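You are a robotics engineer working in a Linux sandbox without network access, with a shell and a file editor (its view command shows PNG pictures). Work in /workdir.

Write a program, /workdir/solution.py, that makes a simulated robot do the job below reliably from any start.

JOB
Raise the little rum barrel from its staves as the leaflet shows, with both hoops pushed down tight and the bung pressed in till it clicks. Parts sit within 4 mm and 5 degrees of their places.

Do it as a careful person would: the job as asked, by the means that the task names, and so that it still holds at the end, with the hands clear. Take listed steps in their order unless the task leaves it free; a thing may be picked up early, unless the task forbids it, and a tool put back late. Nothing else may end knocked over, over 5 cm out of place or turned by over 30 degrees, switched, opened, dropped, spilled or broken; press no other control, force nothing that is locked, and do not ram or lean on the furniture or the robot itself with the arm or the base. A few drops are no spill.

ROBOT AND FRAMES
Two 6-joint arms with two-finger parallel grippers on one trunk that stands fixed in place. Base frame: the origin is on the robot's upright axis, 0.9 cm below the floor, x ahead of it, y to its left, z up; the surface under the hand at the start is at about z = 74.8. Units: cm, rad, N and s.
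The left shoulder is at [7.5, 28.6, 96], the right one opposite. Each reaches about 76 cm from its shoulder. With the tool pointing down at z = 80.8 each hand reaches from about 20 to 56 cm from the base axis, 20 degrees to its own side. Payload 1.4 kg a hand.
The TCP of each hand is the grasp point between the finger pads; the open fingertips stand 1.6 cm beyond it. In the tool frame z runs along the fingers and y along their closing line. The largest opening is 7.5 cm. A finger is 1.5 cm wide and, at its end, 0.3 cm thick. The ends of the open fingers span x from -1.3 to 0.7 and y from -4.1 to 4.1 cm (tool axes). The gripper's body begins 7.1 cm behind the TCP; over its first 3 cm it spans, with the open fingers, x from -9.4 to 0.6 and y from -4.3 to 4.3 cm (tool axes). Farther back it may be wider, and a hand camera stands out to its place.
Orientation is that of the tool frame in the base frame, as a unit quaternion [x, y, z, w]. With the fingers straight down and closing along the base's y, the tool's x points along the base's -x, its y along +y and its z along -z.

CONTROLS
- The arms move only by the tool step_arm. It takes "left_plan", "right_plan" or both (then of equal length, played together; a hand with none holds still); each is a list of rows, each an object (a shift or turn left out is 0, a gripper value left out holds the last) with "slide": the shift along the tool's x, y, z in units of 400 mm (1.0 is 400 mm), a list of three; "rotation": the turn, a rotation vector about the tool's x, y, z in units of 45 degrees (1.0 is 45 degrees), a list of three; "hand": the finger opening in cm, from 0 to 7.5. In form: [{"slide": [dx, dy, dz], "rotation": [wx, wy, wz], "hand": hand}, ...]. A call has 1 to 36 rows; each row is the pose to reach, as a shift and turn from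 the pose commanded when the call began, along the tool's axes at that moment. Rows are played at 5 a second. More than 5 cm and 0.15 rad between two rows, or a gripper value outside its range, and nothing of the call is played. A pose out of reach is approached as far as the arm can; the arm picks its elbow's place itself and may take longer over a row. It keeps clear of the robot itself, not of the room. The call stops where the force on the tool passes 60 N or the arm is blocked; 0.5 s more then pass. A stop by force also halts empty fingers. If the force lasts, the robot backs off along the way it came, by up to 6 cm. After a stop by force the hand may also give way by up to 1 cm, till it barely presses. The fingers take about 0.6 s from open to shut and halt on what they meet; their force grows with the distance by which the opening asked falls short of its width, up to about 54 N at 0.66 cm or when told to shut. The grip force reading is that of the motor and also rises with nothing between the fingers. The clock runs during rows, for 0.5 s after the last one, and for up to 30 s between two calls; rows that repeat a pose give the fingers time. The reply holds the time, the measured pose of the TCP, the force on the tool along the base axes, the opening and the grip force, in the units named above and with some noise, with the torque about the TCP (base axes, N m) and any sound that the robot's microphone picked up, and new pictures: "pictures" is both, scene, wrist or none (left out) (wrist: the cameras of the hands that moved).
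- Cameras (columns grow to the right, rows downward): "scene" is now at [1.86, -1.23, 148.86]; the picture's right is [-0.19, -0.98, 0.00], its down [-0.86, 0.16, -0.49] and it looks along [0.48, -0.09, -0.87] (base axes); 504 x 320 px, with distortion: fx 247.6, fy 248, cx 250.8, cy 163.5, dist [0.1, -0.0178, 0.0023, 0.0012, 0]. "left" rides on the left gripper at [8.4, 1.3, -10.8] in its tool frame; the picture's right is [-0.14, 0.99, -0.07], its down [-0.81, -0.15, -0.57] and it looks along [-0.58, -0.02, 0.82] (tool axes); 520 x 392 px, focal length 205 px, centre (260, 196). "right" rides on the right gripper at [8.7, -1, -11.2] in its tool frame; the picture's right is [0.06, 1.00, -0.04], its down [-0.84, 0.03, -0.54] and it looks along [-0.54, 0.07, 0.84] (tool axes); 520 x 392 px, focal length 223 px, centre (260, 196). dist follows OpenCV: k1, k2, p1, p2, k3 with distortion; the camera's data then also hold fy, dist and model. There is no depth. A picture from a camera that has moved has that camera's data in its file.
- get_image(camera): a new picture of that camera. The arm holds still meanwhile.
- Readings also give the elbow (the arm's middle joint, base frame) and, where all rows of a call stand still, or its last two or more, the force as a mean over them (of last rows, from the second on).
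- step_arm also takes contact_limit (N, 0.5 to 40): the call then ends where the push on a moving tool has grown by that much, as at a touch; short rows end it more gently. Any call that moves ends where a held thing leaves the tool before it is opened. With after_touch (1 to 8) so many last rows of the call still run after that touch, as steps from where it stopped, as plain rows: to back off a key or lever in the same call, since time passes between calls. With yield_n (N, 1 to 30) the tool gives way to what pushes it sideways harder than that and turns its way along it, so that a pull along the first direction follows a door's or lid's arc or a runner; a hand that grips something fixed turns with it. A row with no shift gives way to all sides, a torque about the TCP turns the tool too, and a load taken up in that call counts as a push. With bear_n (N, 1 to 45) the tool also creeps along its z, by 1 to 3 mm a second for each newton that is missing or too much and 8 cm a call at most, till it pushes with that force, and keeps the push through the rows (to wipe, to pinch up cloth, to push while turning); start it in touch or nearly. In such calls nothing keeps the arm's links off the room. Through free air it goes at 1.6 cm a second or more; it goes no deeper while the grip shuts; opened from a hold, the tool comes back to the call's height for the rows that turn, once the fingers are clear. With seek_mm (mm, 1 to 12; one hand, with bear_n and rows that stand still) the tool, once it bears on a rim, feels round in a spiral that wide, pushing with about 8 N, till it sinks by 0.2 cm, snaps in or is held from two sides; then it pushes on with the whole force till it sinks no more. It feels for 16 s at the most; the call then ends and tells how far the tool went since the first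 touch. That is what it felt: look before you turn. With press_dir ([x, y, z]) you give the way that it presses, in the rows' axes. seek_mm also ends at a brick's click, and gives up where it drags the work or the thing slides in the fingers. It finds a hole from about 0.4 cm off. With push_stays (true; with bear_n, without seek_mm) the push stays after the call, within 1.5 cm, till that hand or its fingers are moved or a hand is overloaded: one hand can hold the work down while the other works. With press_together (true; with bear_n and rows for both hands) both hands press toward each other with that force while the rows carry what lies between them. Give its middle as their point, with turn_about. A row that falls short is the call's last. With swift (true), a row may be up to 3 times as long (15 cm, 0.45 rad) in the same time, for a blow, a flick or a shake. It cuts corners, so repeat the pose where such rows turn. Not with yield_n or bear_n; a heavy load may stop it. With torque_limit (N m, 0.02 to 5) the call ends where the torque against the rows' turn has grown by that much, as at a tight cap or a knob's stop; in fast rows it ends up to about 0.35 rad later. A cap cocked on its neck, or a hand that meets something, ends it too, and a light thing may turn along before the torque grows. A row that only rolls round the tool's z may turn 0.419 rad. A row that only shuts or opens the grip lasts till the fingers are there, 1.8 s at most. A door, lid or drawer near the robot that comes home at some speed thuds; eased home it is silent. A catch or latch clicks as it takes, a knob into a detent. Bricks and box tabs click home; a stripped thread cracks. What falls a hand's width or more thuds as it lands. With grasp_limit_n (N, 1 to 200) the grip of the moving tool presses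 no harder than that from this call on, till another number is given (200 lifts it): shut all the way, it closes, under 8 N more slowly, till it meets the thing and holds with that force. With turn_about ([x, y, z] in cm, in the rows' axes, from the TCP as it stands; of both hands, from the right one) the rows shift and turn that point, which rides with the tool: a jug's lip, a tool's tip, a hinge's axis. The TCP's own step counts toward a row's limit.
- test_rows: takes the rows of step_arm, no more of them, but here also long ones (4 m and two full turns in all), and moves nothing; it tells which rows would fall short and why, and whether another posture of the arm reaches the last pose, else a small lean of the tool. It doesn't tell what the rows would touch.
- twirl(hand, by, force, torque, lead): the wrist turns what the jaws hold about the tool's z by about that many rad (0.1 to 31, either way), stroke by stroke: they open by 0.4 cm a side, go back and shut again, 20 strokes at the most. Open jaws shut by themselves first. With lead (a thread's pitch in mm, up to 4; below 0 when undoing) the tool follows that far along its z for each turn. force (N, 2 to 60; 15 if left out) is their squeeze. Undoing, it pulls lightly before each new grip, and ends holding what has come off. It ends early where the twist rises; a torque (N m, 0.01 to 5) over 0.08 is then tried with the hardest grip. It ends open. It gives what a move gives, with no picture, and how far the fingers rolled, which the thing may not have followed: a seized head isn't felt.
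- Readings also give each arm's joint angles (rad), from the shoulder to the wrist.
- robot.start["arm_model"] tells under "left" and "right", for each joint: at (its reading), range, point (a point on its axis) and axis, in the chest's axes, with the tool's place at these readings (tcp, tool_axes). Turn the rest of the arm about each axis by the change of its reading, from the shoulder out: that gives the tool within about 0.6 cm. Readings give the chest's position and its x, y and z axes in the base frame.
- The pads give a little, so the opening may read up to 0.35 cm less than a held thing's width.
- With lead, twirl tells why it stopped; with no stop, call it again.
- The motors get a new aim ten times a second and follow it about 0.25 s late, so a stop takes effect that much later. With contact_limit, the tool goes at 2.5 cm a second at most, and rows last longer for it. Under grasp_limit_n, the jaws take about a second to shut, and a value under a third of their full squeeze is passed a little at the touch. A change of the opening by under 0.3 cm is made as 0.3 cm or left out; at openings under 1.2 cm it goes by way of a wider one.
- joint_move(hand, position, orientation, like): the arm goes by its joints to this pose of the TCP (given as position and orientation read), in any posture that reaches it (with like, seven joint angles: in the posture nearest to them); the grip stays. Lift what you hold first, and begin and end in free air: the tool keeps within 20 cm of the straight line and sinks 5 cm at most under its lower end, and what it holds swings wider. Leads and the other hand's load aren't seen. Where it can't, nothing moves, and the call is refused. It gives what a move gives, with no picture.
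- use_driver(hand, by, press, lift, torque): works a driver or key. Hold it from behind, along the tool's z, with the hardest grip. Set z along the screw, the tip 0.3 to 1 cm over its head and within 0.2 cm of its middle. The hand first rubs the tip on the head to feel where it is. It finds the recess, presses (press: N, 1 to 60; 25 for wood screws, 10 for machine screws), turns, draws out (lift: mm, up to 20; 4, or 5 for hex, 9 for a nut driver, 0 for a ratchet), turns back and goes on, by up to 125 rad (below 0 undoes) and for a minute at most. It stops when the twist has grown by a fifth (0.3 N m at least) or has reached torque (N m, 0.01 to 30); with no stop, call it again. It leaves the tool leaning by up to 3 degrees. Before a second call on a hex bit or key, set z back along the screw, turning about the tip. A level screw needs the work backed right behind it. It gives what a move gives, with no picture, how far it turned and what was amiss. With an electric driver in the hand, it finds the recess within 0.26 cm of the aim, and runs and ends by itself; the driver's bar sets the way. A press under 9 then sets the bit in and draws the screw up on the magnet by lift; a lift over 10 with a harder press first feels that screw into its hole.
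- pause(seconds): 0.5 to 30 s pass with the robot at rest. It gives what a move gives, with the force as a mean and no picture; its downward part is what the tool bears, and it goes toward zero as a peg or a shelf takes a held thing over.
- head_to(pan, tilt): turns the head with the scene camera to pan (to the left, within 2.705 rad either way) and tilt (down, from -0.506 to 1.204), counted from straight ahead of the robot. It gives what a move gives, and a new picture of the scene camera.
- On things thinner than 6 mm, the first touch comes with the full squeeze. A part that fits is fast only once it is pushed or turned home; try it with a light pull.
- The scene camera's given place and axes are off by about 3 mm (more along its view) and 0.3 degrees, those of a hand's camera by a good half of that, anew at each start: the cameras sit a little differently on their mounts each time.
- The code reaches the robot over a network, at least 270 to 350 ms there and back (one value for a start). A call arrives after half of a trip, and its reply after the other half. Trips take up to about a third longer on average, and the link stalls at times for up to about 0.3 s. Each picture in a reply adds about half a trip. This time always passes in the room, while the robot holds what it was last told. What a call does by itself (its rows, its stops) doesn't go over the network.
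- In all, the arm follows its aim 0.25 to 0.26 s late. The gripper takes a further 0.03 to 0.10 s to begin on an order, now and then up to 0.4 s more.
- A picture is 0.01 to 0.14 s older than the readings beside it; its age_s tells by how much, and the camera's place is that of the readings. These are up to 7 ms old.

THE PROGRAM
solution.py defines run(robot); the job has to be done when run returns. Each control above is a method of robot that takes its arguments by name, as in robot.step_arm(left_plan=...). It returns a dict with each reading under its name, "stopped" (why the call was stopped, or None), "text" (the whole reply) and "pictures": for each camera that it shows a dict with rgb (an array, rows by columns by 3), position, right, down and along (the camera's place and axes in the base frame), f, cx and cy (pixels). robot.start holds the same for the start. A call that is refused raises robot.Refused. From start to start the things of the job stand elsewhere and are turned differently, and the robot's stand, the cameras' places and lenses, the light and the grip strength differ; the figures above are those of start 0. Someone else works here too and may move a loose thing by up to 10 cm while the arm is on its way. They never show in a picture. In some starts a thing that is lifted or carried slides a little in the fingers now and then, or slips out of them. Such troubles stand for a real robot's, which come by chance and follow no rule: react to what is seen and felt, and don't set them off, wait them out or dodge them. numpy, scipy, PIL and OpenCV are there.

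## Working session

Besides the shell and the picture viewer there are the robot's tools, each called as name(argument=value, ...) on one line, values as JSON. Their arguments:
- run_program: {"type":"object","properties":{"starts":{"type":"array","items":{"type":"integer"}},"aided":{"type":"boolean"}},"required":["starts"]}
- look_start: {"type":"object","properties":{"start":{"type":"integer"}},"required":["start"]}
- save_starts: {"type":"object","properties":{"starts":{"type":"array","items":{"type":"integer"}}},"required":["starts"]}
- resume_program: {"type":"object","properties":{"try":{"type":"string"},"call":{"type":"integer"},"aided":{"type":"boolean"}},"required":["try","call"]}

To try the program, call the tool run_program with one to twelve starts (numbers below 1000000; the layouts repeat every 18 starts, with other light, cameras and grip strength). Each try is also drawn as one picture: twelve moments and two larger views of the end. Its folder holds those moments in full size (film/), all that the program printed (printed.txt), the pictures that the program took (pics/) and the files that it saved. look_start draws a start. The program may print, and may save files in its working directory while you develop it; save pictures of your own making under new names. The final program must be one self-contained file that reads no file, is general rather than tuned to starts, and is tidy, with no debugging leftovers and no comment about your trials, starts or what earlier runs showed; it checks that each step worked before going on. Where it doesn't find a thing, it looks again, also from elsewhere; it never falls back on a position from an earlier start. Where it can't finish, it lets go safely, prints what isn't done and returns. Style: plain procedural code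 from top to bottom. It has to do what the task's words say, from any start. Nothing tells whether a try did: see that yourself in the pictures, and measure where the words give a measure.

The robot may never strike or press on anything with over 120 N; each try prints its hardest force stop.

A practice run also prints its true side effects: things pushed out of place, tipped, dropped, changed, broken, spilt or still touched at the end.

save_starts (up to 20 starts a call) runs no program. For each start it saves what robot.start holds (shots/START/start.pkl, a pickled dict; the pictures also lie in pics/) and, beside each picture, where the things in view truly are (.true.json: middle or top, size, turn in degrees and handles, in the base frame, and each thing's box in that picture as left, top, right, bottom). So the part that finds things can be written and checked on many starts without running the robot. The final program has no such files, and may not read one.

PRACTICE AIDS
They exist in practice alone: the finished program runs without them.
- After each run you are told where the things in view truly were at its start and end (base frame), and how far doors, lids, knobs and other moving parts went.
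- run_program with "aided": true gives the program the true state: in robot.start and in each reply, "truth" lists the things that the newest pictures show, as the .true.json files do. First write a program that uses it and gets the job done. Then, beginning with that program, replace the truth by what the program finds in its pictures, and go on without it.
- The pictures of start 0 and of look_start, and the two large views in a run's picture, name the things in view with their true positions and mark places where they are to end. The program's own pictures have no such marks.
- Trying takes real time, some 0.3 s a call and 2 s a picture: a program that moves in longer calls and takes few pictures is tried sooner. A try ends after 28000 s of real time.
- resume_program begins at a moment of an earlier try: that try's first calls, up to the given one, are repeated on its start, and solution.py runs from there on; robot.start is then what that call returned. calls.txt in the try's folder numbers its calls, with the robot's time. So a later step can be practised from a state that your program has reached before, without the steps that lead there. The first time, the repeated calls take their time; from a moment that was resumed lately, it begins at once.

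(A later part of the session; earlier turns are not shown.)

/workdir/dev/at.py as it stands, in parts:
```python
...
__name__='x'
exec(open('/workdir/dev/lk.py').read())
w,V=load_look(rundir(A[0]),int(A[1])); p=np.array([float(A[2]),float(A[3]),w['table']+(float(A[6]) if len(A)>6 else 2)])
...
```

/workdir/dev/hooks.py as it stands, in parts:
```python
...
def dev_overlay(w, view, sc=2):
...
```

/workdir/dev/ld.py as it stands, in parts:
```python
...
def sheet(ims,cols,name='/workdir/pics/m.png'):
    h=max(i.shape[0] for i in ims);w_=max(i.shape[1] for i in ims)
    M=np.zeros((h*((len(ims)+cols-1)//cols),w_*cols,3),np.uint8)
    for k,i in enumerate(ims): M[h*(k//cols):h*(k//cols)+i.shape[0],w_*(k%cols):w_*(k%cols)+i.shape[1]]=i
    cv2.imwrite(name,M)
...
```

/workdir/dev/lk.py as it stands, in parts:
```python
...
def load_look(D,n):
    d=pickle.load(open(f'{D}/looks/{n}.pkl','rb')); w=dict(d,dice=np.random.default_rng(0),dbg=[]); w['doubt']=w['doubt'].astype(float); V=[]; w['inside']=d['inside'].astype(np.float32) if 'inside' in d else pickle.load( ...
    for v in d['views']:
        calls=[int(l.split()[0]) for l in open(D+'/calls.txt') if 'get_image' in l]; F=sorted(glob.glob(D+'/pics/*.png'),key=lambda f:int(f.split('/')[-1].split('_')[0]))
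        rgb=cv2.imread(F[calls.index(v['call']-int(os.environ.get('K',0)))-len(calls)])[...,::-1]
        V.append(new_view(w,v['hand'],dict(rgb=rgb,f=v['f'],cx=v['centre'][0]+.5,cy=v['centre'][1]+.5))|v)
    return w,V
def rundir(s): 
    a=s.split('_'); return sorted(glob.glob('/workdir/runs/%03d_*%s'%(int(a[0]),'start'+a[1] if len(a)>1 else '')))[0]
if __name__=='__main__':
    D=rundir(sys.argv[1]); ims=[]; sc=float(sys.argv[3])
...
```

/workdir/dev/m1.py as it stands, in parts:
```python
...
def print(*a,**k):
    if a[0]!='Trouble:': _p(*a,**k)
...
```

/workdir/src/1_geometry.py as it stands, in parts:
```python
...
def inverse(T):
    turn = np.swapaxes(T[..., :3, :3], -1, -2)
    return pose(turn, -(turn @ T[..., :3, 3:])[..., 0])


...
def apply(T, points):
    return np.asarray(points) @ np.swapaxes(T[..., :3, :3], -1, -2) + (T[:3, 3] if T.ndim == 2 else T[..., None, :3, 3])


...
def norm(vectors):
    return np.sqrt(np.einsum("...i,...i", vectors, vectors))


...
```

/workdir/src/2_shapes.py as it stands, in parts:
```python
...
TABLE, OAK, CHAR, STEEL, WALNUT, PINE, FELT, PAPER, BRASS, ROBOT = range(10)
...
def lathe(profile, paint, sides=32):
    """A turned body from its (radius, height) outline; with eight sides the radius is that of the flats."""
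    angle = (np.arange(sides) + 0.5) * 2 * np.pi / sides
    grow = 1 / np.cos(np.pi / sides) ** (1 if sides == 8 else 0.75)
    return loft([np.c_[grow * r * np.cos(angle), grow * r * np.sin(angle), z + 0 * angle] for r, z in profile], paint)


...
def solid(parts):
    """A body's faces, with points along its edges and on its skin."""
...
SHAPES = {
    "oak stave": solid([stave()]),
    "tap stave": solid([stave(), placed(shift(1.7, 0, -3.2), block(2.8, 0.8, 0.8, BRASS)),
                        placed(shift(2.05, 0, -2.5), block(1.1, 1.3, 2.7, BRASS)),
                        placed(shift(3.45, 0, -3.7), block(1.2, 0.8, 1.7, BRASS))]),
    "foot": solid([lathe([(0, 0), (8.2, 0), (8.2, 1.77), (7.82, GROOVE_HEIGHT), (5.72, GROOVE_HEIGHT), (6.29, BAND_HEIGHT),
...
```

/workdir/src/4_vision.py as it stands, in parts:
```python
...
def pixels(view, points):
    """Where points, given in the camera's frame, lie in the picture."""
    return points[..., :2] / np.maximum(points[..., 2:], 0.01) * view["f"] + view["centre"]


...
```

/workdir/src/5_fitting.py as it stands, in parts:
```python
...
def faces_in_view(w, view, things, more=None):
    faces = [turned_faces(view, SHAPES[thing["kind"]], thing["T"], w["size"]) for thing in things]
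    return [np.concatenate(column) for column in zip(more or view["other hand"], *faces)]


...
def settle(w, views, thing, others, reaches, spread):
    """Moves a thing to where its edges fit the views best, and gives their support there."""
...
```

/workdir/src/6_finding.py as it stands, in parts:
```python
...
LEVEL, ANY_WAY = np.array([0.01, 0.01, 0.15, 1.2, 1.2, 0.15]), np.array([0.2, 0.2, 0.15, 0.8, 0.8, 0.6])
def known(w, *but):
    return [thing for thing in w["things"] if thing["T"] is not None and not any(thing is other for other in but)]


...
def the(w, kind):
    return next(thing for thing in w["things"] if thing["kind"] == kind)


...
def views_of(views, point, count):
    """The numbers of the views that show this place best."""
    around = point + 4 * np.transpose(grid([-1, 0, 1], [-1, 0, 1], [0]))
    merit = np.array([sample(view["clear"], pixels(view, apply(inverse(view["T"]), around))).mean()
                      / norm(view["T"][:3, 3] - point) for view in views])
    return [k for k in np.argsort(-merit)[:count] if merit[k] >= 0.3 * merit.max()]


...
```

```bash
cd /workdir && cat src/6_finding.py
```

```text
# ---------------------------------------------------------------- finding the things

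STAVES = ("oak stave", "tap stave")
KINDS = (["foot", "leaflet"] + ["stave block"] * 2 + ["head"] + ["oak stave"] * 8
         + ["bung block", "wide hoop", "small hoop", "bung"])
ROUND = ("wide hoop", "small hoop", "bung")
YAW_RANGE = {"foot": 0.4, "head": 0.4, "bung block": 0.8, "leaflet": 0.6, "stave block": 1.6} | dict.fromkeys(ROUND, 0.01)
FROM_EDGE = {kind: shape["radius"] / 5 for kind, shape in SHAPES.items()} | {"leaflet": -6}      # of the table, at least
END_FOR_END = spin(EX, np.pi)
BOTH_WAYS = (pose(), END_FOR_END)
CELL = 0.5
IN_SHADE = np.array([STEEL, WALNUT, FELT, FELT, FELT, WALNUT, FELT, PAPER])     # what each paint may look like there
LEVEL, ANY_WAY = np.array([0.01, 0.01, 0.15, 1.2, 1.2, 0.15]), np.array([0.2, 0.2, 0.15, 0.8, 0.8, 0.6])


def known(w, *but):
    return [thing for thing in w["things"] if thing["T"] is not None and not any(thing is other for other in but)]


def loose(w, *kinds):
    return [thing for thing in known(w) if thing["kind"] in kinds and thing["seat"] is None]


def the(w, kind):
    return next(thing for thing in w["things"] if thing["kind"] == kind)


def site_of(w):
    """Where on the table the foot stands, or last stood."""
    foot = the(w, "foot")
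    return (foot["was"] if foot["T"] is None else foot["T"])[:2, 3]


def skin(w, thing):
    return apply(thing["T"], w["size"] * SHAPES[thing["kind"]]["skin"])


def find_table(w, views):
    """Notes the table's tone in each camera, and for each cell of the plan how far inside the table's edge it is."""
    for hand, arm in w["arms"].items():
        seen = [plan_view(view, tones(view["smooth"]), w["table"], 1.0)[plan_view(view, bluish(view), w["table"], 1.0) > 0]
                for view in views if view["hand"] == hand]
        arm["table tone"] = np.median(np.concatenate(seen), 0)
    bare = layer(views, [likeness(w, view)[TABLE] * view["clear"] for view in views], w["table"]) > 0.4
    _, patches, facts, _ = cv2.connectedComponentsWithStats(cv2.morphologyEx(bare.astype(np.uint8), cv2.MORPH_OPEN, np.ones((3, 3))))
    top = np.zeros(bare.shape, np.uint8)
    cv2.fillConvexPoly(top, cv2.convexHull(cv2.findNonZero(np.uint8((patches > 0) & (facts[patches, -1] > 300)))), 1)
    w["inside"] = CELL * (cv2.distanceTransform(top, cv2.DIST_L2, 5) - cv2.distanceTransform(1 - top, cv2.DIST_L2, 5))


def inside_table(w, points):
    return sample(w["inside"] + 99, (points[..., 1::-1] - AREA[0, ::-1]) / CELL) - 99


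def layer(views, images, height):
    """The mean, from 0 to 1, of what the views' images show at each cell of the plan at this height."""
    total, count = sum(plan_view(view, cv2.merge([image, 255 * view["clear"]]), height, CELL).astype(np.float32)
                       for view, image in zip(views, images)).transpose(2, 0, 1)
    return total / (count + 100)


def painted(w, view, things):
    """The paint that each pixel of the view should show."""
    outlines, planes, paints = faces_in_view(w, view, things)
    image = np.full(view["clear"].shape, TABLE, np.uint8)
    for face in np.argsort(dot(planes, rays(view, outlines.mean(1)))):
        cv2.fillConvexPoly(image, np.round(outlines[face]).astype(np.int32), int(paints[face]))
    return image


def unexplained(w, view, things, covered):
    """The view's likeness to each paint and, as a last layer, the pixels that these things don't account for.

    Where they may be covered, they account only for the pixels that have their colour."""
    like, paint = likeness(w, view), painted(w, view, things)
    done = paint != TABLE
    if covered:
        done &= (np.take_along_axis(like, np.minimum(paint, PAPER)[None], 0)[0] > 60) | (paint > PAPER)
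    free = view["clear"] > cv2.morphologyEx(np.uint8(done), cv2.MORPH_CLOSE, np.ones((5, 5)))
    return np.r_[np.where(free, like, np.minimum(like, 70) * view["clear"]), free[None]]


def probes(w, kind, turn, count):
    """Points on the side of a thing that is up when it is turned so, with their normals, paints and weights."""
    shape = SHAPES[kind]
    normal, paint = shape["normal"][shape["skin face"]], shape["paint"][shape["skin face"]]
    usable = (paint < BRASS) & (True if turn is None else (normal @ turn[2] > 0.1) & (shape["skin"] @ turn[2] < 8.5))
    paints = np.unique(paint[usable])
    picks = [w["dice"].choice(np.flatnonzero(usable & (paint == one)), count // len(paints)) for one in paints]
    weight = np.concatenate([np.full(len(pick), np.sqrt(np.sum(usable & (paint == one)))) for one, pick in zip(paints, picks)])
    picks = np.concatenate(picks)
    return w["size"] * shape["skin"][picks], normal[picks], paint[picks], weight / weight.sum()


def attitudes(kind):
    """The ways in which such a thing may lie: its turn, and how far above the table."""
    if kind in STAVES:
        return [(spin(EY, np.pi / 2 + pitch) @ spin(EZ, roll), lift) for roll in (0, -0.6, 0.6, -1.2, 1.2, -1.9, 1.9, np.pi)
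                for pitch, lift in ((0, 0), (0, 1.5), (0, 3), (0.2, 0), (0.2, 1.5), (0.4, 0))]
    if kind.endswith("block"):
        return [(pose(), 0), (spin(EY, np.pi / 2), 0), (spin(EY, np.pi), 0)]
    return [(pose(), 0)] + [(spin(EY, tilt), 0) for tilt in (1.11, np.pi / 2) if kind == "bung"]


def rough_places(w, views, images, kind, count):
    """The poses on the table at which the colours in all views agree best with such a thing."""
    paints = [paint for paint in np.unique(SHAPES[kind]["paint"]) if paint < BRASS]
    heights = np.arange(0, 8.5, 0.75)
    volume = np.pad([[layer(views, [image[paint] for image in images], w["table"] + height) for height in heights]
                     for paint in paints], ((0, 0), (0, 0), (60, 60), (60, 60)))
    steps = np.array(volume.strides) // volume.itemsize
    likely = cv2.dilate(volume.max((0, 1))[60:-60, 60:-60], np.ones([27 if kind in HOOPS else 17] * 2)) > 0.4
    cells = np.argwhere(likely & (w["inside"] > FROM_EDGE[kind]))
    cells = cells[(cells % (1 if kind in ROUND else 2) == 0).all(1)]
    best, poses = np.zeros(len(cells)), np.zeros((len(cells), 4, 4))
    for attitude, lift in attitudes(kind):
        body = apply(attitude, w["size"] * SHAPES[kind]["skin"])
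        points, _, paint, weight = probes(w, kind, attitude[:3, :3], 120 if kind == "leaflet" else 36)
        points = apply(attitude, points)
        beside = np.repeat(points, 8, 0) + 2 * unit(w["dice"].normal(size=(8 * len(points), 3)) * [1, 1, 0])
        beside = w["dice"].choice(beside[cKDTree(body[:, :2]).query(beside[:, :2])[0] > 0.6], len(points) // 2)
        points, weight = np.r_[points, beside], np.r_[weight, np.full(len(beside), -0.6 / len(beside))]
        paint = np.searchsorted(paints, np.r_[paint, np.full(len(beside), paint[weight.argmax()])])
        most = YAW_RANGE.get(kind, 3.14) if attitude[2, 2] ** 2 > 0.9 else 3.14
        for yaw in np.arange(-most, most, np.pi / 18):
            T = shift(0, 0, lift - body[:, 2].min()) @ spin(EZ, yaw)
            x, y, z = np.round(apply(T, points) / [CELL, CELL, heights[1]]).astype(int).T
            score = volume.ravel()[((cells + 60) @ steps[2:])[:, None] + np.c_[paint, z.clip(0, len(heights) - 1), x, y] @ steps] @ weight.astype(np.float32)
            poses[score > best], best = T @ attitude, np.maximum(score, best)
    poses[:, :3, 3] += np.c_[AREA[0] + CELL * cells, np.full(len(cells), w["table"])]
    return list(poses[peaks(cells, best, 0.15, count)])


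def peaks(cells, scores, least, count):
    chosen = []
    while len(chosen) < count and scores.max(initial=0) > least:
        chosen.append(scores.argmax())
        scores = scores * (norm(cells - cells[chosen[-1]]) * CELL > 3)
    return chosen


def standing_places(w, views, images):
    """Poses of staves that seem to stand on end."""
    wood = [image[[OAK, CHAR, WALNUT, FELT]].max(0) for image in images]
    tall = np.mean([cv2.dilate(layer(views, wood, w["table"] + height), np.ones((2, 2))) for height in (4, 7, 10, 13)], 0)
    cells, probe, places = np.argwhere(w["inside"] > 2), probes(w, "oak stave", None, 160), []
    for cell in cells[peaks(cells, (tall - 0.5 * cv2.blur(tall, (21, 21)))[w["inside"] > 2], 0.42, 3)]:
        yaw, out, aside = grid(np.arange(0, 6.2, 0.3), [-0.3, 0.5, 1.3], [-1, 0, 1])
        poses = shift(*AREA[0] + CELL * cell, w["table"] + 8.2) @ spin(EZ, yaw) @ shift(out, aside)
        scores = colour_scores(w, views, images, "oak stave", poses, probe)
        places += [poses[scores.argmax()]] if scores.max() > 0.3 else []
    slot, yaw = grid(BLOCK_SLOTS, [-np.pi / 2, np.pi / 2])
    slots = {"stave block": shift(0, w["size"] * slot) @ spin(EZ, yaw) @ shift(*w["size"] * np.array([1.31, 0, 7])) @ spin(EY, 0.03),
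             "foot": stave_seat(w, np.arange(0, 8, 0.5 if the(w, "foot")["seat"] is None else 1), lean=0.02)}
    for poses in [thing["T"] @ slots[thing["kind"]] for thing in known(w) if thing["kind"] in slots and thing["T"][2, 2] > 0.9]:
        places += list(poses[colour_scores(w, views, images, "oak stave", poses, probe) > 0.3])
    return places


def colour_scores(w, views, images, kind, poses, probe):
    """For each pose, from 0 to 1: how well the pictures show the thing's paints there, and other ones around it."""
    shape, turns = SHAPES[kind], poses[:, :3, :3].transpose(0, 2, 1)
    points, normals, paint, weight = probe
    rim = np.linspace(0, len(shape["edge"]) - 1, 100).astype(int)
    rim_normals = shape["normal"][shape["edge faces"][:, rim]]
    points = apply(poses, np.r_[points, w["size"] * shape["edge"][rim] + 0.5 * unit(rim_normals.sum(0))]).astype(np.float32)
    normals, rim_normals = (normals @ turns).astype(np.float32), (rim_normals[:, None] @ turns).astype(np.float32)
    paint = np.r_[paint, shape["paint"][shape["edge faces"][0, rim]]]
    shaded = np.where(np.pad(normals[..., 2] < 0.45, ((0, 0), (0, 100))), IN_SHADE[paint], paint)
    sums = np.array([[0], [0.05], [1], [2]]) + np.zeros(len(poses))
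    for view, image in zip(views, images):
        sight = points - view["T"][:3, 3].astype(np.float32)
        u, v = np.moveaxis(np.clip(pixels(view, sight @ view["T"][:3, :3].astype(np.float32)) + 0.5, 0,
                                   np.array(image.shape[:0:-1]) - 1).astype(int), -1, 0)
        like, clear = np.maximum(image[paint, v, u], image[shaded, v, u]) / np.float32(255), image[-1, v, u]
        shown = np.maximum(-dot(unit(sight[:, :-100]), normals), 0) * np.maximum(clear[:, :-100], 0.15)
        outline = np.not_equal(*(dot(rim_normals, sight[:, -100:]) < 0)) * clear[:, -100:]
        sums += [shown * np.where(clear, like, 0.3)[:, :-100] @ weight, shown @ weight, dot(outline, like[:, -100:]), outline.sum(1)]
    return sums[0] / sums[1] * (1 - 0.7 * sums[2] / sums[3])


def search_colours(w, views, images, thing, spread):
    """Moves a thing, by about this spread, to where its colours fit best. Gives that score."""
    probe = probes(w, thing["kind"], None, 160)
    middle, scatter = np.zeros(6), np.eye(6)
    for _ in range(8):
        tries = w["dice"].multivariate_normal(middle, scatter, 80)
        poses = pose(spin(tries[:, :3] * spread[:3])[:, :3, :3] @ thing["T"][:3, :3], thing["T"][:3, 3] + tries[:, 3:] * spread[3:])
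        scores = colour_scores(w, views, images, thing["kind"], poses, probe)
        good = tries[np.argsort(0.002 * dot(tries, tries) - scores)[:12]]
        middle, scatter = good.mean(0), 0.8 * (good - middle).T @ (good - middle) / len(good) + 0.1 * scatter
    thing["T"] = nudged(thing["T"], middle * spread)
    return scores.max()


def views_of(views, point, count):
    """The numbers of the views that show this place best."""
    around = point + 4 * np.transpose(grid([-1, 0, 1], [-1, 0, 1], [0]))
    merit = np.array([sample(view["clear"], pixels(view, apply(inverse(view["T"]), around))).mean()
                      / norm(view["T"][:3, 3] - point) for view in views])
    return [k for k in np.argsort(-merit)[:count] if merit[k] >= 0.3 * merit.max()]


def overlap(w, thing, other):
    """The share of a thing's skin that lies on the other's."""
    return np.mean(cKDTree(skin(w, other)).query(skin(w, thing)[::5], distance_upper_bound=0.5)[0] < 0.5)


def floating(w, thing, others, gap):
    """Whether a thing would lie neither well on the table, within this gap, nor on or near any of the others."""
    own = skin(w, thing)[::5]
    return (inside_table(w, thing["T"][:3, 3]) < FROM_EDGE[thing["kind"]] and thing["kind"] != "leaflet"
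            or own[:, 2].min() > w["table"] + gap and all(cdist(own, skin(w, other)[::3]).min() > 1 for other in others))


def try_place(w, views, images, kind, T, others, spread):
    """Fits such a thing from this rough pose on. Its merit tells how well colours and edges bear it out."""
    guess = {"kind": kind, "T": T}
    chosen = views_of(views, T[:3, 3], 7)
    views, images = [views[k] for k in chosen], [images[k] for k in chosen]
    guess["colour"] = search_colours(w, views, images, guess, spread)
    others = [other for other in others if norm(other["T"][:3, 3] - T[:3, 3]) < 25]
    guess["support"] = settle(w, views, guess, others, (16, 10, 5) if kind == "leaflet" else (8, 5, 3, 2), spread)
    guess["merit"] = (guess["colour"] + 2 * guess["support"]) / 3 + 0.2 * (kind == "leaflet")
    return guess


def find_things(w, views, kinds, keenness=0):
    """Looks in these views for such things whose place is not known; the keener, the more places it tries."""
    for kind in dict.fromkeys(kinds):
        lost = [thing for thing in w["things"] if thing["T"] is None and thing["kind"] == kind]
        if not lost:
            continue
        images = [unexplained(w, view, known(w), kind != "bung") for view in views]
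        for image in images if keenness else ():
            image[OAK:-1] = np.maximum(image[OAK:-1], (255 - image[TABLE]) // 4 * (1 + keenness) * image[-1])
        places = rough_places(w, views, images, kind, len(lost) + 3 + 5 * keenness)
        if kind in STAVES:
            places = standing_places(w, views, images) + places
        if kind == "bung":
            places += [shift(*apply(T, 1.8 * EZ)[:2], w["table"]) for T in places if T[2, 2] < 0.9]
        if kind in SEAT_HEIGHTS and the(w, "foot")["T"] is not None and "was" in lost[0]:
            poses = on_the_way_down(w, kind, 5 if kind == "wide hoop" else 1.6, lost[0]["was"])
            places += list(poses[np.argsort(-colour_scores(w, views, images, kind, poses, probes(w, kind, None, 160)))[:4]])
        if kind == "leaflet":
            places = [T @ pose(np.eye(3) * scale / w["size"]) for T in places[:2] for scale in (1.0, 1.05, 1.1)]
        places += [thing["was"] @ shift(*step * (EZ if kind in STAVES else EY)) for thing in lost if "was" in thing
                   for step in (0, -2.5, 2.5)]
        guesses = []
        for T in places:
            if kind in ("leaflet", "bung") or sum(guess["merit"] > 0.72 for guess in guesses) < len(lost):
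                guess = try_place(w, views, images, kind, T, known(w), LEVEL if T[2, 2] > 0.9 and T[2, 3] < w["table"] + 5 or kind not in PARTS else ANY_WAY)
                twins = [other for other in guesses + known(w) if overlap(w, guess, other) > 0.3]
                if all(guess["merit"] > twin.get("merit", np.inf) for twin in twins):
                    guesses = [other for other in guesses if not any(other is twin for twin in twins)] + [guess]
        for guess in guesses:
            others = known(w) + [other for other in guesses if other is not guess and other["merit"] > 0.5]
            guess["merit"] -= 0.3 * floating(w, guess, others, 1.5 + 1.5 * keenness)
        guesses.sort(key=lambda guess: -guess["merit"])
        w["dbg"].append((kind, [(g["colour"], g["support"], g.get("margin", 0)) for g in guesses]))  # DEV
        for thing, guess in zip(lost, guesses):
            if guess["merit"] > 0.6 - 0.05 * keenness:
                put(w, thing, guess["T"], [0.02] * 3 + [0.3] * 3)
                if "was" in thing and norm(thing["was"][:3, 3] - thing["T"][:3, 3]) > 2.5:
                    thing["missed"].clear()


def end_signs(w, views, thing):
    """By how much a stave fits the views better as it is believed to be than end for end."""
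    views = [views[k] for k in views_of(views, thing["T"][:3, 3], 7)]
    others = [other for other in known(w, thing) if norm(other["T"][:3, 3] - thing["T"][:3, 3]) < 25]
    same, turned = (settle(w, views, {"kind": "oak stave", "T": thing["T"] @ turn}, others, (4, 2, 2), ANY_WAY / 3) for turn in BOTH_WAYS)
    return same - turned


def put(w, thing, T, spread):
    """Believes the thing to be at this pose, give or take the spread."""
    thing["T"], hand = T, holder(w, thing)
    forget(w, thing["terms"], spread)
    if hand:
        w["arms"][hand]["grip"] = inverse(tool(w, hand)) @ T


def lose(thing):
    thing.update(was=thing["T"], T=None, seat=None, sought=0, ends=0, tap=np.zeros(2), kind=thing["kind"].replace("tap", "oak"))


def tap_signs(w, views, things):
    """For each of these staves, both ways round: how often the views show brass where its tap would be, less how often none."""
    points = np.concatenate([apply(thing["T"] @ turn, w["size"] * TAP_POINTS) for thing in things for turn in BOTH_WAYS])
    plain = [thing | {"kind": thing["kind"].replace("tap", "oak")} for thing in known(w)]
    signs = -10.0 * (points[:, 2] < w["table"] - 0.6) * (inside_table(w, points) > 0)
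    for view in views:
        ahead, eye = apply(inverse(view["T"]), points), view["T"][:3, 3]
        spots = pixels(view, ahead)
        depth, _ = first_hits(view, faces_in_view(w, view, plain), spots)
        behind = eye + (points - eye) * (w["table"] - eye[2]) / np.minimum(points[:, 2:] - eye[2], -0.01)
        paint, tone = painted(w, view, plain), tones(view["smooth"]) - w["arms"][view["hand"]]["table tone"]
        bare, oak = (sample(cv2.erode(np.uint8(paint == one), np.ones((7, 7))), spots) for one in (TABLE, OAK))
        warmth = sample(cv2.dilate(tone @ np.float32([0, 0.4, 1]), np.ones((3, 3))), spots)
        glints = sample(cv2.morphologyEx(tone[..., 0], cv2.MORPH_GRADIENT, np.ones((5, 5))), spots)
        brass = np.where(oak, np.minimum(2 * glints - 0.5, 0.5), np.clip(5 * (warmth - 0.3), -1, bare * (inside_table(w, behind) > 2)))
        signs += sample(view["clear"], spots) * (depth > ahead[:, 2]) * (ahead[:, 2] > 2) * brass
    return signs.reshape(len(things), 2, -1).mean(2)


def study_staves(w, views, things):
    """Adds what the views tell about which way round these staves are and which has the tap. Tells whether a belief changed."""
    changed, things = False, [thing for thing in things if thing["kind"] in STAVES]
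    for thing, signs in zip(things, tap_signs(w, views, things) if things else ()):
        thing["tap"] = thing["tap"] + signs
        thing["ends"] += end_signs(w, views, thing) + 0.1 * signs.clip(0, 2) @ [1, -1]
        if thing["ends"] < 0:
            put(w, thing, thing["T"] @ END_FOR_END, ANY_WAY / 4)
            thing["ends"], thing["tap"], changed = -thing["ends"], thing["tap"][::-1], True
    staves = [thing for thing in known(w) if thing["kind"] in STAVES]
    for thing in staves:
        kind = STAVES[bool(thing is max(staves, key=lambda one: one["tap"][0]) and (thing["tap"][0] > -1 or len(staves) == 8))]
        thing["kind"], changed = kind, changed or kind != thing["kind"]
    say("  study", *["%s %d %.1f/%.1f" % (t["kind"][0], 100 * t["ends"], *t["tap"]) for t in things]) if DEV.get("live") else 0  # DEV
    return changed


def take_stock(w, views):
    """Checks the things against these views, and finds those that are missing or have been moved."""
    for keenness in range(4):
        fit_world(w, views, (4, 2), PLAY, 60)
        for thing in known(w, the(w, "leaflet")):
            least = 0.35 if thing["seat"] is not None else 0.5 if thing["kind"] in HOOPS else 0.73
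            if keenness < 2 and thing["support"] < least and thing["shown"] > 40 and not holder(w, thing):
                lose(thing)
        if keenness == 3 or len(known(w)) == len(KINDS):
            break
        find_things(w, views, KINDS, keenness)
    study_staves(w, views, loose(w, *STAVES))


def find_size(w, views):
    """Finds the size that the parts come in, from the staves."""
    find_things(w, views, ["oak stave"])
    forget(w, [SIZE_TERM], 0.05)
    fit_world(w, views, (8, 6, 4, 3), PLAY / 3, 45)
    for thing in known(w):
        lose(thing)
```

```bash
cd /workdir && cat dev/at.py | head -20; cat > dev/cr.py <<'EOF'
# cr.py kind half scale cols run:look ... crops round a thing, raw and overlaid
exec(open('/workdir/dev/lk.py').read().split("if __name__")[0])
kind,half,sc,cols=sys.argv[1],float(sys.argv[2]),int(sys.argv[3]),int(sys.argv[4]); ims=[]
for a in sys.argv[5:]:
    r,n=a.split(':'); w,V=load_look(rundir(r),int(n)); t=the(w,kind); T=t['T'] if t['T'] is not None else t['was']
    c=apply(T,w['size']*SHAPES[kind]['skin'].mean(0))
    for k in views_of(V,c,2):
        v=V[k]; p=apply(inverse(v['T']),c); u=pixels(v,p); h=half*v['f']/p[2]; s=sc/h/2
        for im in (cv2.resize(v['rgb'][...,::-1],None,fx=s,fy=s,interpolation=cv2.INTER_CUBIC),dev_overlay(w,v,s)):
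            im=cv2.getRectSubPix(im,(sc,sc),tuple(((u+.5)*s).tolist())); cv2.putText(im,a+v['hand'][0],(3,14),0,.5,(0,255,255)); ims.append(im)
sheet(ims,cols)
EOF
python3 dev/cr.py bung 3.2 260 6 41_71:1766 41_71:1790 41_71:1821 41_71:1886 41_57:1282 41_71:38
```

```text
# at.py run look x y [n] [scale]: crops round a place
import sys
A=sys.argv[1:]
__name__='x'
exec(open('/workdir/dev/lk.py').read())
w,V=load_look(rundir(A[0]),int(A[1])); p=np.array([float(A[2]),float(A[3]),w['table']+(float(A[6]) if len(A)>6 else 2)])
n=int(A[4]) if len(A)>4 else 4; sc=float(A[5]) if len(A)>5 else 2
sheet([overlay(w,V[k],[t for t in known(w) if norm(t['T'][:3,3]-p)<20 and t['kind']!='leaflet'],sc,(p,(300,260))) for k in views_of(V,p,n)],4)
```

View /workdir/pics/m.png

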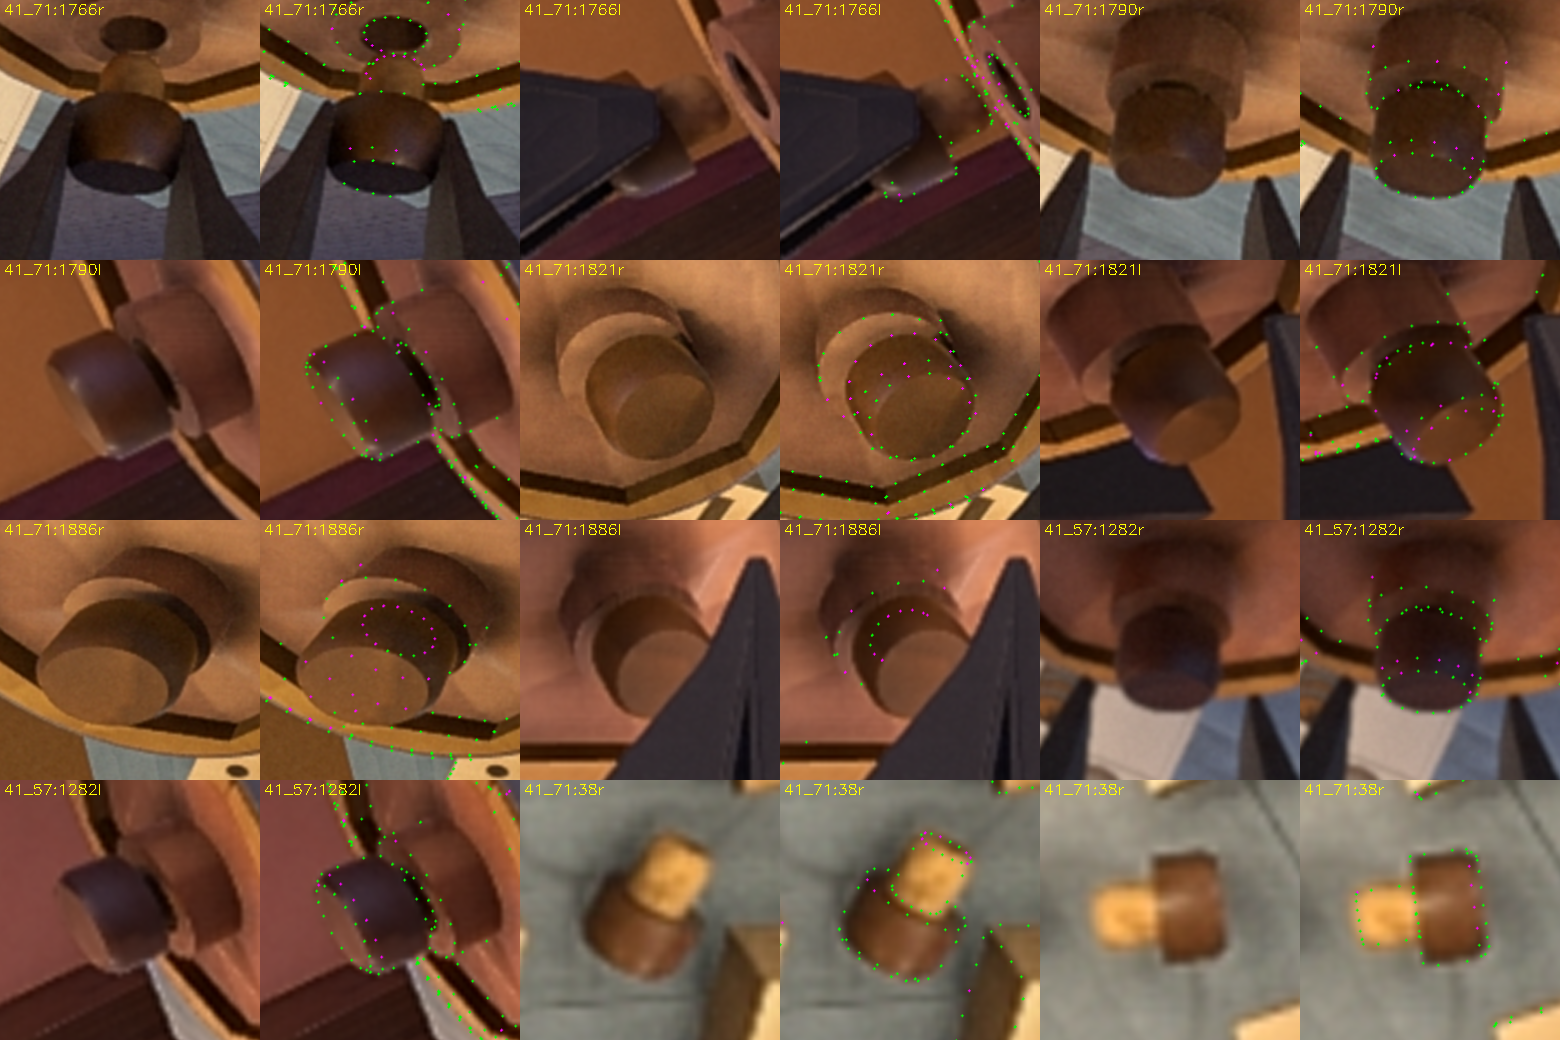

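```bash
cd /workdir && cat src/5_fitting.py; sed -n 1,45p src/4_vision.py
```

```text
# ---------------------------------------------------------------- fitting shapes to the edges in pictures

def cut_at_lens(quads):
    """Draws the corners that lie behind the camera along their edges to just before it."""
    before, after = np.roll(quads, 1, 1), np.roll(quads, -1, 1)
    run = np.where(before[..., 2:] > after[..., 2:], before, after) - quads
    return quads + run * np.clip((1.1 - quads[..., 2:]) / np.maximum(run[..., 2:], 1e-6), 0, 1)


def turned_faces(view, shape, T, size):
    """A body's faces that are turned to the camera: their outlines in the picture, planes and paints."""
    T = inverse(view["T"]) @ T
    quads, normal = apply(T, size * shape["quads"].reshape(-1, 3)).reshape(-1, 4, 3), shape["normal"] @ T[:3, :3].T
    reach = dot(normal, quads[:, 0] + quads[:, 2]) / 2
    quads = cut_at_lens(quads) if quads[..., 2].min() < 1 else quads
    front = (reach < 0) & (quads[..., 2].min(1) > 1)
    return pixels(view, quads[front]), normal[front] / reach[front, None], shape["paint"][front]


def faces_in_view(w, view, things, more=None):
    faces = [turned_faces(view, SHAPES[thing["kind"]], thing["T"], w["size"]) for thing in things]
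    return [np.concatenate(column) for column in zip(more or view["other hand"], *faces)]


def first_hits(view, faces, spots):
    """Depth and paint of the nearest face behind each spot of the picture."""
    depth, seen = np.full(len(spots), np.inf), np.full(len(spots), TABLE)
    low, high = faces[0].min(1).astype(np.float32), faces[0].max(1).astype(np.float32)
    near = np.flatnonzero(((low < spots.max(0, initial=0)) & (high > spots.min(0, initial=9999))).all(1))
    u, v = spots.astype(np.float32).T[..., None]
    spot, face = np.nonzero((u > low[near, 0]) & (u < high[near, 0]) & (v > low[near, 1]) & (v < high[near, 1]))
    outline, plane, paint = (column[near[face]] for column in faces)
    x, y = (outline - spots[spot, None]).T
    inside = np.flatnonzero((x * np.roll(y, -1, 0) <= y * np.roll(x, -1, 0) + 1e-6).all(0))
    distance = 1 / dot(plane[inside], rays(view, spots[spot[inside]]))
    order = np.argsort(-distance)
    depth[spot[inside][order]], seen[spot[inside][order]] = distance[order], paint[inside][order]
    return depth, seen


def edge_matches(w, view, faces, thing, reach):
    """For the points of a thing's edges that the view should show: the picture's edges within reach across them."""
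    shape, T = SHAPES[thing["kind"]], inverse(view["T"]) @ thing["T"]
    points = apply(T, w["size"] * shape["edge"])
    facing = dot((shape["normal"] @ T[:3, :3].T)[shape["edge faces"]], points) < 0
    spots = pixels(view, points)
    keep = np.flatnonzero(((facing[0] != facing[1]) | (facing[0] & shape["crease"])) & (points[:, 2] > 2)
                          & (sample(view["clear"], spots) > 0))
    if len(keep) < 4:
        return None
    along = unit(pixels(view, points[keep] + 0.01 * shape["edge way"][keep] @ T[:3, :3].T) - spots[keep])
    points, spots, across = points[keep], spots[keep], along @ [[0, 1], [-1, 0]]
    depth, paint = (column.reshape(2, -1) for column in first_hits(view, faces, np.r_[spots - 0.3 * across, spots + 0.3 * across]))
    keep = (depth.max(0) > points[:, 2] - 0.25) & (paint < BRASS).all(0)
    if keep.sum() < 4:
        return None
    points, spots, along, across, paint = points[keep], spots[keep], along[keep], across[keep], paint[:, keep]
    sight, eye = points @ view["T"][:3, :3].T, view["T"][:3, 3]
    before_room = (paint == TABLE).any(0) & (inside_table(w, eye + sight * (w["table"] - eye[2]) / np.minimum(sight[:, 2:], -0.01)) < 0)
    steps = np.arange(-reach - 1.5, reach + 1.6, 0.5)
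    line = spots[:, None] + steps[:, None] * across[:, None]
    colour = sum(sample(view["smooth"], line + side * along[:, None]) for side in (-1.2, 0, 1.2)) / 3
    sharp = norm(colour[:, 2:] - colour[:, :-2])
    tone = tones(colour) * CONTRAST
    jump = tone[:, 4:] - tone[:, :-4]
    palette = PALETTE * CONTRAST
    plain = before_room | (paint[0] == paint[1]) | (paint == STEEL).any(0) & (paint != OAK).all(0)
    agree = np.where(plain[:, None], 0.6, np.clip(0.4 + dot(unit(jump), unit(palette[paint[1]] - palette[paint[0]])[:, None]), 0, 1))
    before, here, after = sharp[:, :-2], sharp[:, 1:-1], sharp[:, 2:]
    quality = dot(jump, jump) / (dot(jump, jump) + 0.2 ** 2) * agree * (here > before) * (here >= after)
    quality *= sample(view["clear"], line[:, 2:-2])
    offset = steps[2:-2] + 0.25 * (after - before) / np.maximum(2 * here - before - after, abs(after - before) + 1e-6)
    best = np.argsort(-quality, 1)[:, :4]
    pull = np.c_[across, -dot(across, points[:, :2]) / points[:, 2]] * (view["f"] / points[:, 2:]) @ view["T"][:3, :3].T
    lever = apply(view["T"], points) - thing["T"][:3, 3]
    return {"offset": np.take_along_axis(offset, best, 1), "quality": np.take_along_axis(quality, best, 1),
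            "by thing": np.c_[np.cross(lever, pull), pull], "by size": dot(lever, pull),
            "by camera": -np.c_[np.cross(sight, pull), pull], "plain": plain,
            "trust": np.full(len(points), 1 / (2 + len(points) / 25)), "spots": spots}


def joined(matches):
    return {name: np.concatenate([match[name] for match in matches]) for name in matches[0]}


def best_change(found, slope, stiffness, drift, reach):
    """The change that lays the edge points on the picture's edges, its covariance, and how well each point fits."""
    change = np.zeros(len(drift))
    for blur in np.geomspace(reach / 2.5, max(reach / 6, 0.5), 5):
        miss = found["offset"] - (slope @ change)[:, None]
        chance = found["quality"] * np.exp(-0.5 * (miss / blur / 1.3) ** 2)
        share = chance / (chance.sum(1, keepdims=True) + 0.15) * found["trust"][:, None] / blur ** 2
        doubt = np.linalg.inv(slope.T * share.sum(1) @ slope + stiffness)
        change += doubt @ (slope.T @ dot(share, miss) - stiffness @ (drift + change))
    return change, doubt, chance.max(1)


def support(plain, fits):
    """The share of a thing's edges that the pictures show where they should be; faint edges count less."""
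    weight = np.where(plain, 0.25, 1.0)
    return dot(weight, np.minimum(fits / 0.4, 1)) / (weight.sum() + 2)


def settle(w, views, thing, others, reaches, spread):
    """Moves a thing to where its edges fit the views best, and gives their support there."""
    first, share, thing["shown"] = thing["T"], 0.0, 0
    rest = [faces_in_view(w, view, others) for view in views]
    for reach in reaches:
        matches = [edge_matches(w, view, faces_in_view(w, view, [thing], faces), thing, reach)
                   for view, faces in zip(views, rest)]
        if not any(matches):
            return 0.0
        found = joined([match for match in matches if match])
        change, _, fits = best_change(found, found["by thing"], np.diag(spread ** -2), difference(thing["T"], first), reach)
        thing["T"], thing["shown"], share = nudged(thing["T"], change), len(fits), support(found["plain"], fits)
    return share


def holder(w, thing):
    return next((hand for hand in HANDS if w["arms"][hand]["held"] is thing), None)


def thing_slopes(w, thing, count):
    """How a thing's pose changes with the world's terms; those of a held thing are its pose in the hand."""
    slopes, hand = np.zeros((6, count)), holder(w, thing)
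    slopes[:, thing["terms"]] = np.eye(6)
    if hand:
        arm = w["arms"][hand]
        slopes[:, thing["terms"]] = np.kron(np.eye(2), tool(w, hand)[:3, :3])
        slopes[:, ARM_TERMS[hand]] = jacobian(hand, joints(w, hand), thing["T"][:3, 3]) @ error_terms(w, hand, arm["read"], arm["way"])
    return slopes


def fit_world(w, views, reaches, play, distance):
    """Corrects the arms' errors, the parts' size and the poses of all things within this distance of the cameras.

    Each thing is left with the number of its edge points in view and with their support."""
    own = len(w["doubt"])
    count = own + 6 * len(views)
    stiffness = np.diag(np.r_[np.zeros(own), np.tile(play, len(views)) ** -2])
    stiffness[:own, :own] = np.linalg.inv(w["doubt"])
    drift = np.zeros(count)
    for reach in reaches:
        matches, slopes, moves = [], [], np.zeros((len(views), 6, count))
        for number, view in enumerate(views):
            moves[number][:, ARM_TERMS[view["hand"]]], moves[number][:, own + 6 * number + np.arange(6)] = camera_slopes(w, view)
            near = [thing for thing in known(w) if thing["kind"] != "leaflet" and in_sight(view, thing, distance)]
            faces = faces_in_view(w, view, near)
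            for thing in near:
                match = edge_matches(w, view, faces, thing, reach)
                if match:
                    matches.append(match | {"owner": np.full(len(match["trust"]), thing["terms"][0])})
                    slopes.append(match["by camera"] @ moves[number] + match["by thing"] @ thing_slopes(w, thing, count))
                    slopes[-1][:, SIZE_TERM] = match["by size"]
        for thing in w["things"]:
            thing["shown"], thing["support"] = 0, 0.0
        if not matches:
            return
        found = joined(matches)
        change, doubt, fits = best_change(found, np.concatenate(slopes), stiffness, drift, reach)
        drift += change
        w["doubt"] = (doubt + doubt.T)[:own, :own] / 2
        w["size"] *= 1 + change[SIZE_TERM]
        for view, move in zip(views, moves):
            view["T"] = nudged(view["T"], move @ change)
        for hand, arm in w["arms"].items():
            arm["errors"] += change[ARM_TERMS[hand]]
            if arm["held"]:
                arm["grip"] = nudged(arm["grip"], change[arm["held"]["terms"]])
        for thing in known(w):
            its = found["owner"] == thing["terms"][0]
            thing["T"] = nudged(thing["T"], change[thing["terms"]])
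            thing["shown"], thing["support"] = its.sum(), support(found["plain"][its], fits[its])
        carry_along(w)


def in_sight(view, thing, distance):
    middle, radius = apply(inverse(view["T"]), thing["T"][:3, 3]), SHAPES[thing["kind"]]["radius"]
    return norm(middle) < distance and (abs(middle[:2]) < middle[2] * view["centre"] / view["f"] + 1.5 * radius).all()


# ---------------------------------------------------------------- pictures

CONTRAST = np.array([1.0, 2.0, 2.0], np.float32)
# Each paint's tones, counted from those of the table, and their spread.
PALETTE, PALETTE_SPREAD = np.array([[[-0.03, 0.00, 0.00], [0.20, 0.05, 0.05]], [[-0.25, 0.45, 0.43], [0.27, 0.07, 0.20]],
                                    [[-0.78, 0.33, 0.20], [0.18, 0.06, 0.12]], [[-0.65, 0.09, 0.02], [0.28, 0.06, 0.05]],
                                    [[-0.60, 0.38, 0.22], [0.33, 0.11, 0.15]], [[0.12, 0.28, 0.36], [0.28, 0.07, 0.12]],
                                    [[-1.10, 0.20, 0.05], [0.30, 0.07, 0.06]], [[0.35, 0.19, 0.16], [0.22, 0.06, 0.07]]],
                                   np.float32).transpose(1, 0, 2)


def rays(view, spots):
    return np.concatenate([(spots - view["centre"]) / view["f"], np.ones(spots.shape[:-1] + (1,))], -1)


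def pixels(view, points):
    """Where points, given in the camera's frame, lie in the picture."""
    return points[..., :2] / np.maximum(points[..., 2:], 0.01) * view["f"] + view["centre"]


def sample(image, spots):
    """The image's values at these spots; zero outside it."""
    flat = np.clip(spots.reshape(-1, 2), -9, 9999).astype(np.float32)
    sheet = np.pad(flat, ((0, 256 - len(flat) % 256), (0, 0))).reshape(-1, 256, 2)
    values = cv2.remap(image, sheet, None, cv2.INTER_LINEAR).reshape((-1,) + image.shape[2:])
    return values[:len(flat)].reshape(spots.shape[:-1] + image.shape[2:])


def tones(rgb):
    """Lightness, redness and yellowness, as logarithms."""
    red, green, blue = np.moveaxis(np.log(rgb + np.float32(10)), -1, 0)
    return np.stack([(red + green + blue) / 3, red - green, green - blue], -1)


def new_view(w, hand, picture):
    arm = w["arms"][hand]
    view = {"hand": hand, "rgb": np.ascontiguousarray(picture["rgb"], np.uint8), "f": picture["f"],
            "centre": np.array([picture["cx"], picture["cy"]]) - 0.5, "T": tool(w, hand) @ mount(w, hand),
            "read": arm["read"], "way": arm["way"], "terms": error_terms(w, hand, arm["read"], arm["way"])}
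    view["open"] = np.ones(view["rgb"].shape[:2], np.uint8)
    for quad in apply(inverse(mount(w, hand)), gripper_shape(arm["opening"])["quads"]):
        outline = np.concatenate([quad + share * (np.roll(quad, 1, 0) - quad) for share in np.arange(0, 1, 0.1)])
        outline = outline[outline[:, 2] > 0.5]
```

```bash
cd /workdir && cat > dev/bfit.py <<'EOF'
exec(open('/workdir/dev/lk.py').read().split("if __name__")[0])
from scipy.optimize import minimize
data=[]
for D in sorted(glob.glob('/workdir/runs/04[01]_start*')):
    L=open(D+'/log.txt').read().split('\n'); a=[int(l.split()[0]) for l in L if 'SNAP step bung' in l]
    if not a: continue
    ns=sorted({int(l.split()[0]) for l in L if ' look ' in l and int(l.split()[0])>a[0] and len(l.split()[2])<3})
    for n in ns[:24:3]:
        w,V=load_look(D,n); t=the(w,'bung')
        if t['T'] is None or t['shown']<35: continue
        others=[o for o in known(w,t) if norm(o['T'][:3,3]-t['T'][:3,3])<14]
        data.append((D[-2:],n,{k:w[k] for k in ('size','table','inside')},[{k:v[k] for k in v if k not in('rgb','open')}|{'other hand':faces_in_view(w,v,others)} for v in V],t['T']))
print(len(data))
def make(p,peg=PINE):
    r0,z0,r1,z1,r2,r3,z3,r4,z4=p
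    return solid([lathe([(0,0),(r0,0),(r1,z0),(r1,z1),(r2,z1),(r3,z3),(r4,z4),(0,z4)],[peg]*3+[WALNUT]*4,16)])
def score(show=False):
    S=[]
    for D,n,w,V,T in data:
        g={'kind':'bung','T':T}; S.append(settle(w,V,g,[],(4,2,2),ANY_WAY/3))
    if show: print(np.round(100*np.array(S)).astype(int))
    return np.mean(S)
print('old',score(True))
p=np.array([0.5,0.25,0.68,1.3,1.24,1.24,2.1,1.05,2.8])
for peg in (WALNUT,OAK,PINE):
    SHAPES['bung']=make(p,peg); print(peg,score())
best=score()
for step in (0.06,0.04,0.025):
    for k in range(len(p)):
        for s in (1,-1):
            while True:
                t=p.copy(); t[k]+=s*step*(3 if k in(1,6) else 1); SHAPES['bung']=make(t); v=score()
                if v>best+0.0005: p,best=t,v
                else: break
    print(p.round(3).tolist(),best,flush=True)
SHAPES['bung']=make(p); score(True)
for peg in (WALNUT,OAK,PINE):
    SHAPES['bung']=make(p,peg); print(peg,score())
EOF
time python3 dev/bfit.py
```

```text
62
[86 79 47 66 69 65 76 85 86 78 79 89 85 72 71 79 87 86 74 72 79 93 93 82 64 86 84 79 73 80 79 76 71 93 81 73 75 30 46 79 66 79 66 74 74 86 83 78 72 69 85 87 72 72 77 87
 91 70 70 54 61 41]
old 0.7516180793885304
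4 0.7500265748325112
1 0.757581198048363
5 0.7235786901440243
[0.56, 0.43, 0.74, 1.3, 1.24, 1.3, 2.28, 1.11, 2.8] 0.7606964592998238
[0.64, 0.31, 0.74, 1.3, 1.24, 1.3, 2.4, 1.11, 2.8] 0.7684131826930216
[0.615, 0.31, 0.74, 1.3, 1.24, 1.275, 2.475, 1.085, 2.8] 0.7749988547492687
[90 88 48 72 72 79 84 90 89 86 85 93 89 76 68 86 91 89 56 73 85 91 91 83 68 91 91 86 65 77 85 76 78 91 77 72 82 32 42 89 58 84 66 78 83 92 92 53 73 69 93 91 59 80 84 94
 93 61 71 64 64 50]
4 0.7993626495376097
1 0.8121035517013037
5 0.7749988547492687
real	0m30.722s
user	0m29.777s
sys	0m0.222s
```

```bash
cd /workdir && sed -i 's/def make(p,peg=PINE)/def make(p,peg=OAK)/; s/^p=np.array(.*/p=np.array([0.58,0.31,0.72,1.3,1.24,1.27,2.3,1.07,2.8])/' dev/bfit.py && python3 dev/bfit.py | tail -8
```

```text
[0.58, 0.31, 0.72, 1.3, 1.24, 1.27, 2.48, 1.07, 2.8] 0.8109438377324638
[0.58, 0.19, 0.72, 1.3, 1.24, 1.27, 2.48, 1.07, 2.8] 0.812956261244083
[0.605, 0.19, 0.72, 1.3, 1.24, 1.27, 2.48, 1.07, 2.825] 0.8150419445766373
[91 87 69 77 78 77 87 90 89 85 84 94 92 81 82 86 90 93 78 81 84 91 91 85 59 92 91 85 82 85 87 78 78 91 80 72 80 29 42 88 83 88 72 78 84 93 93 85 77 74 93 93 80 79 84 93
 93 82 88 69 63 47]
4 0.8032468388631256
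1 0.8150419445766373
5 0.7698808345912223
```

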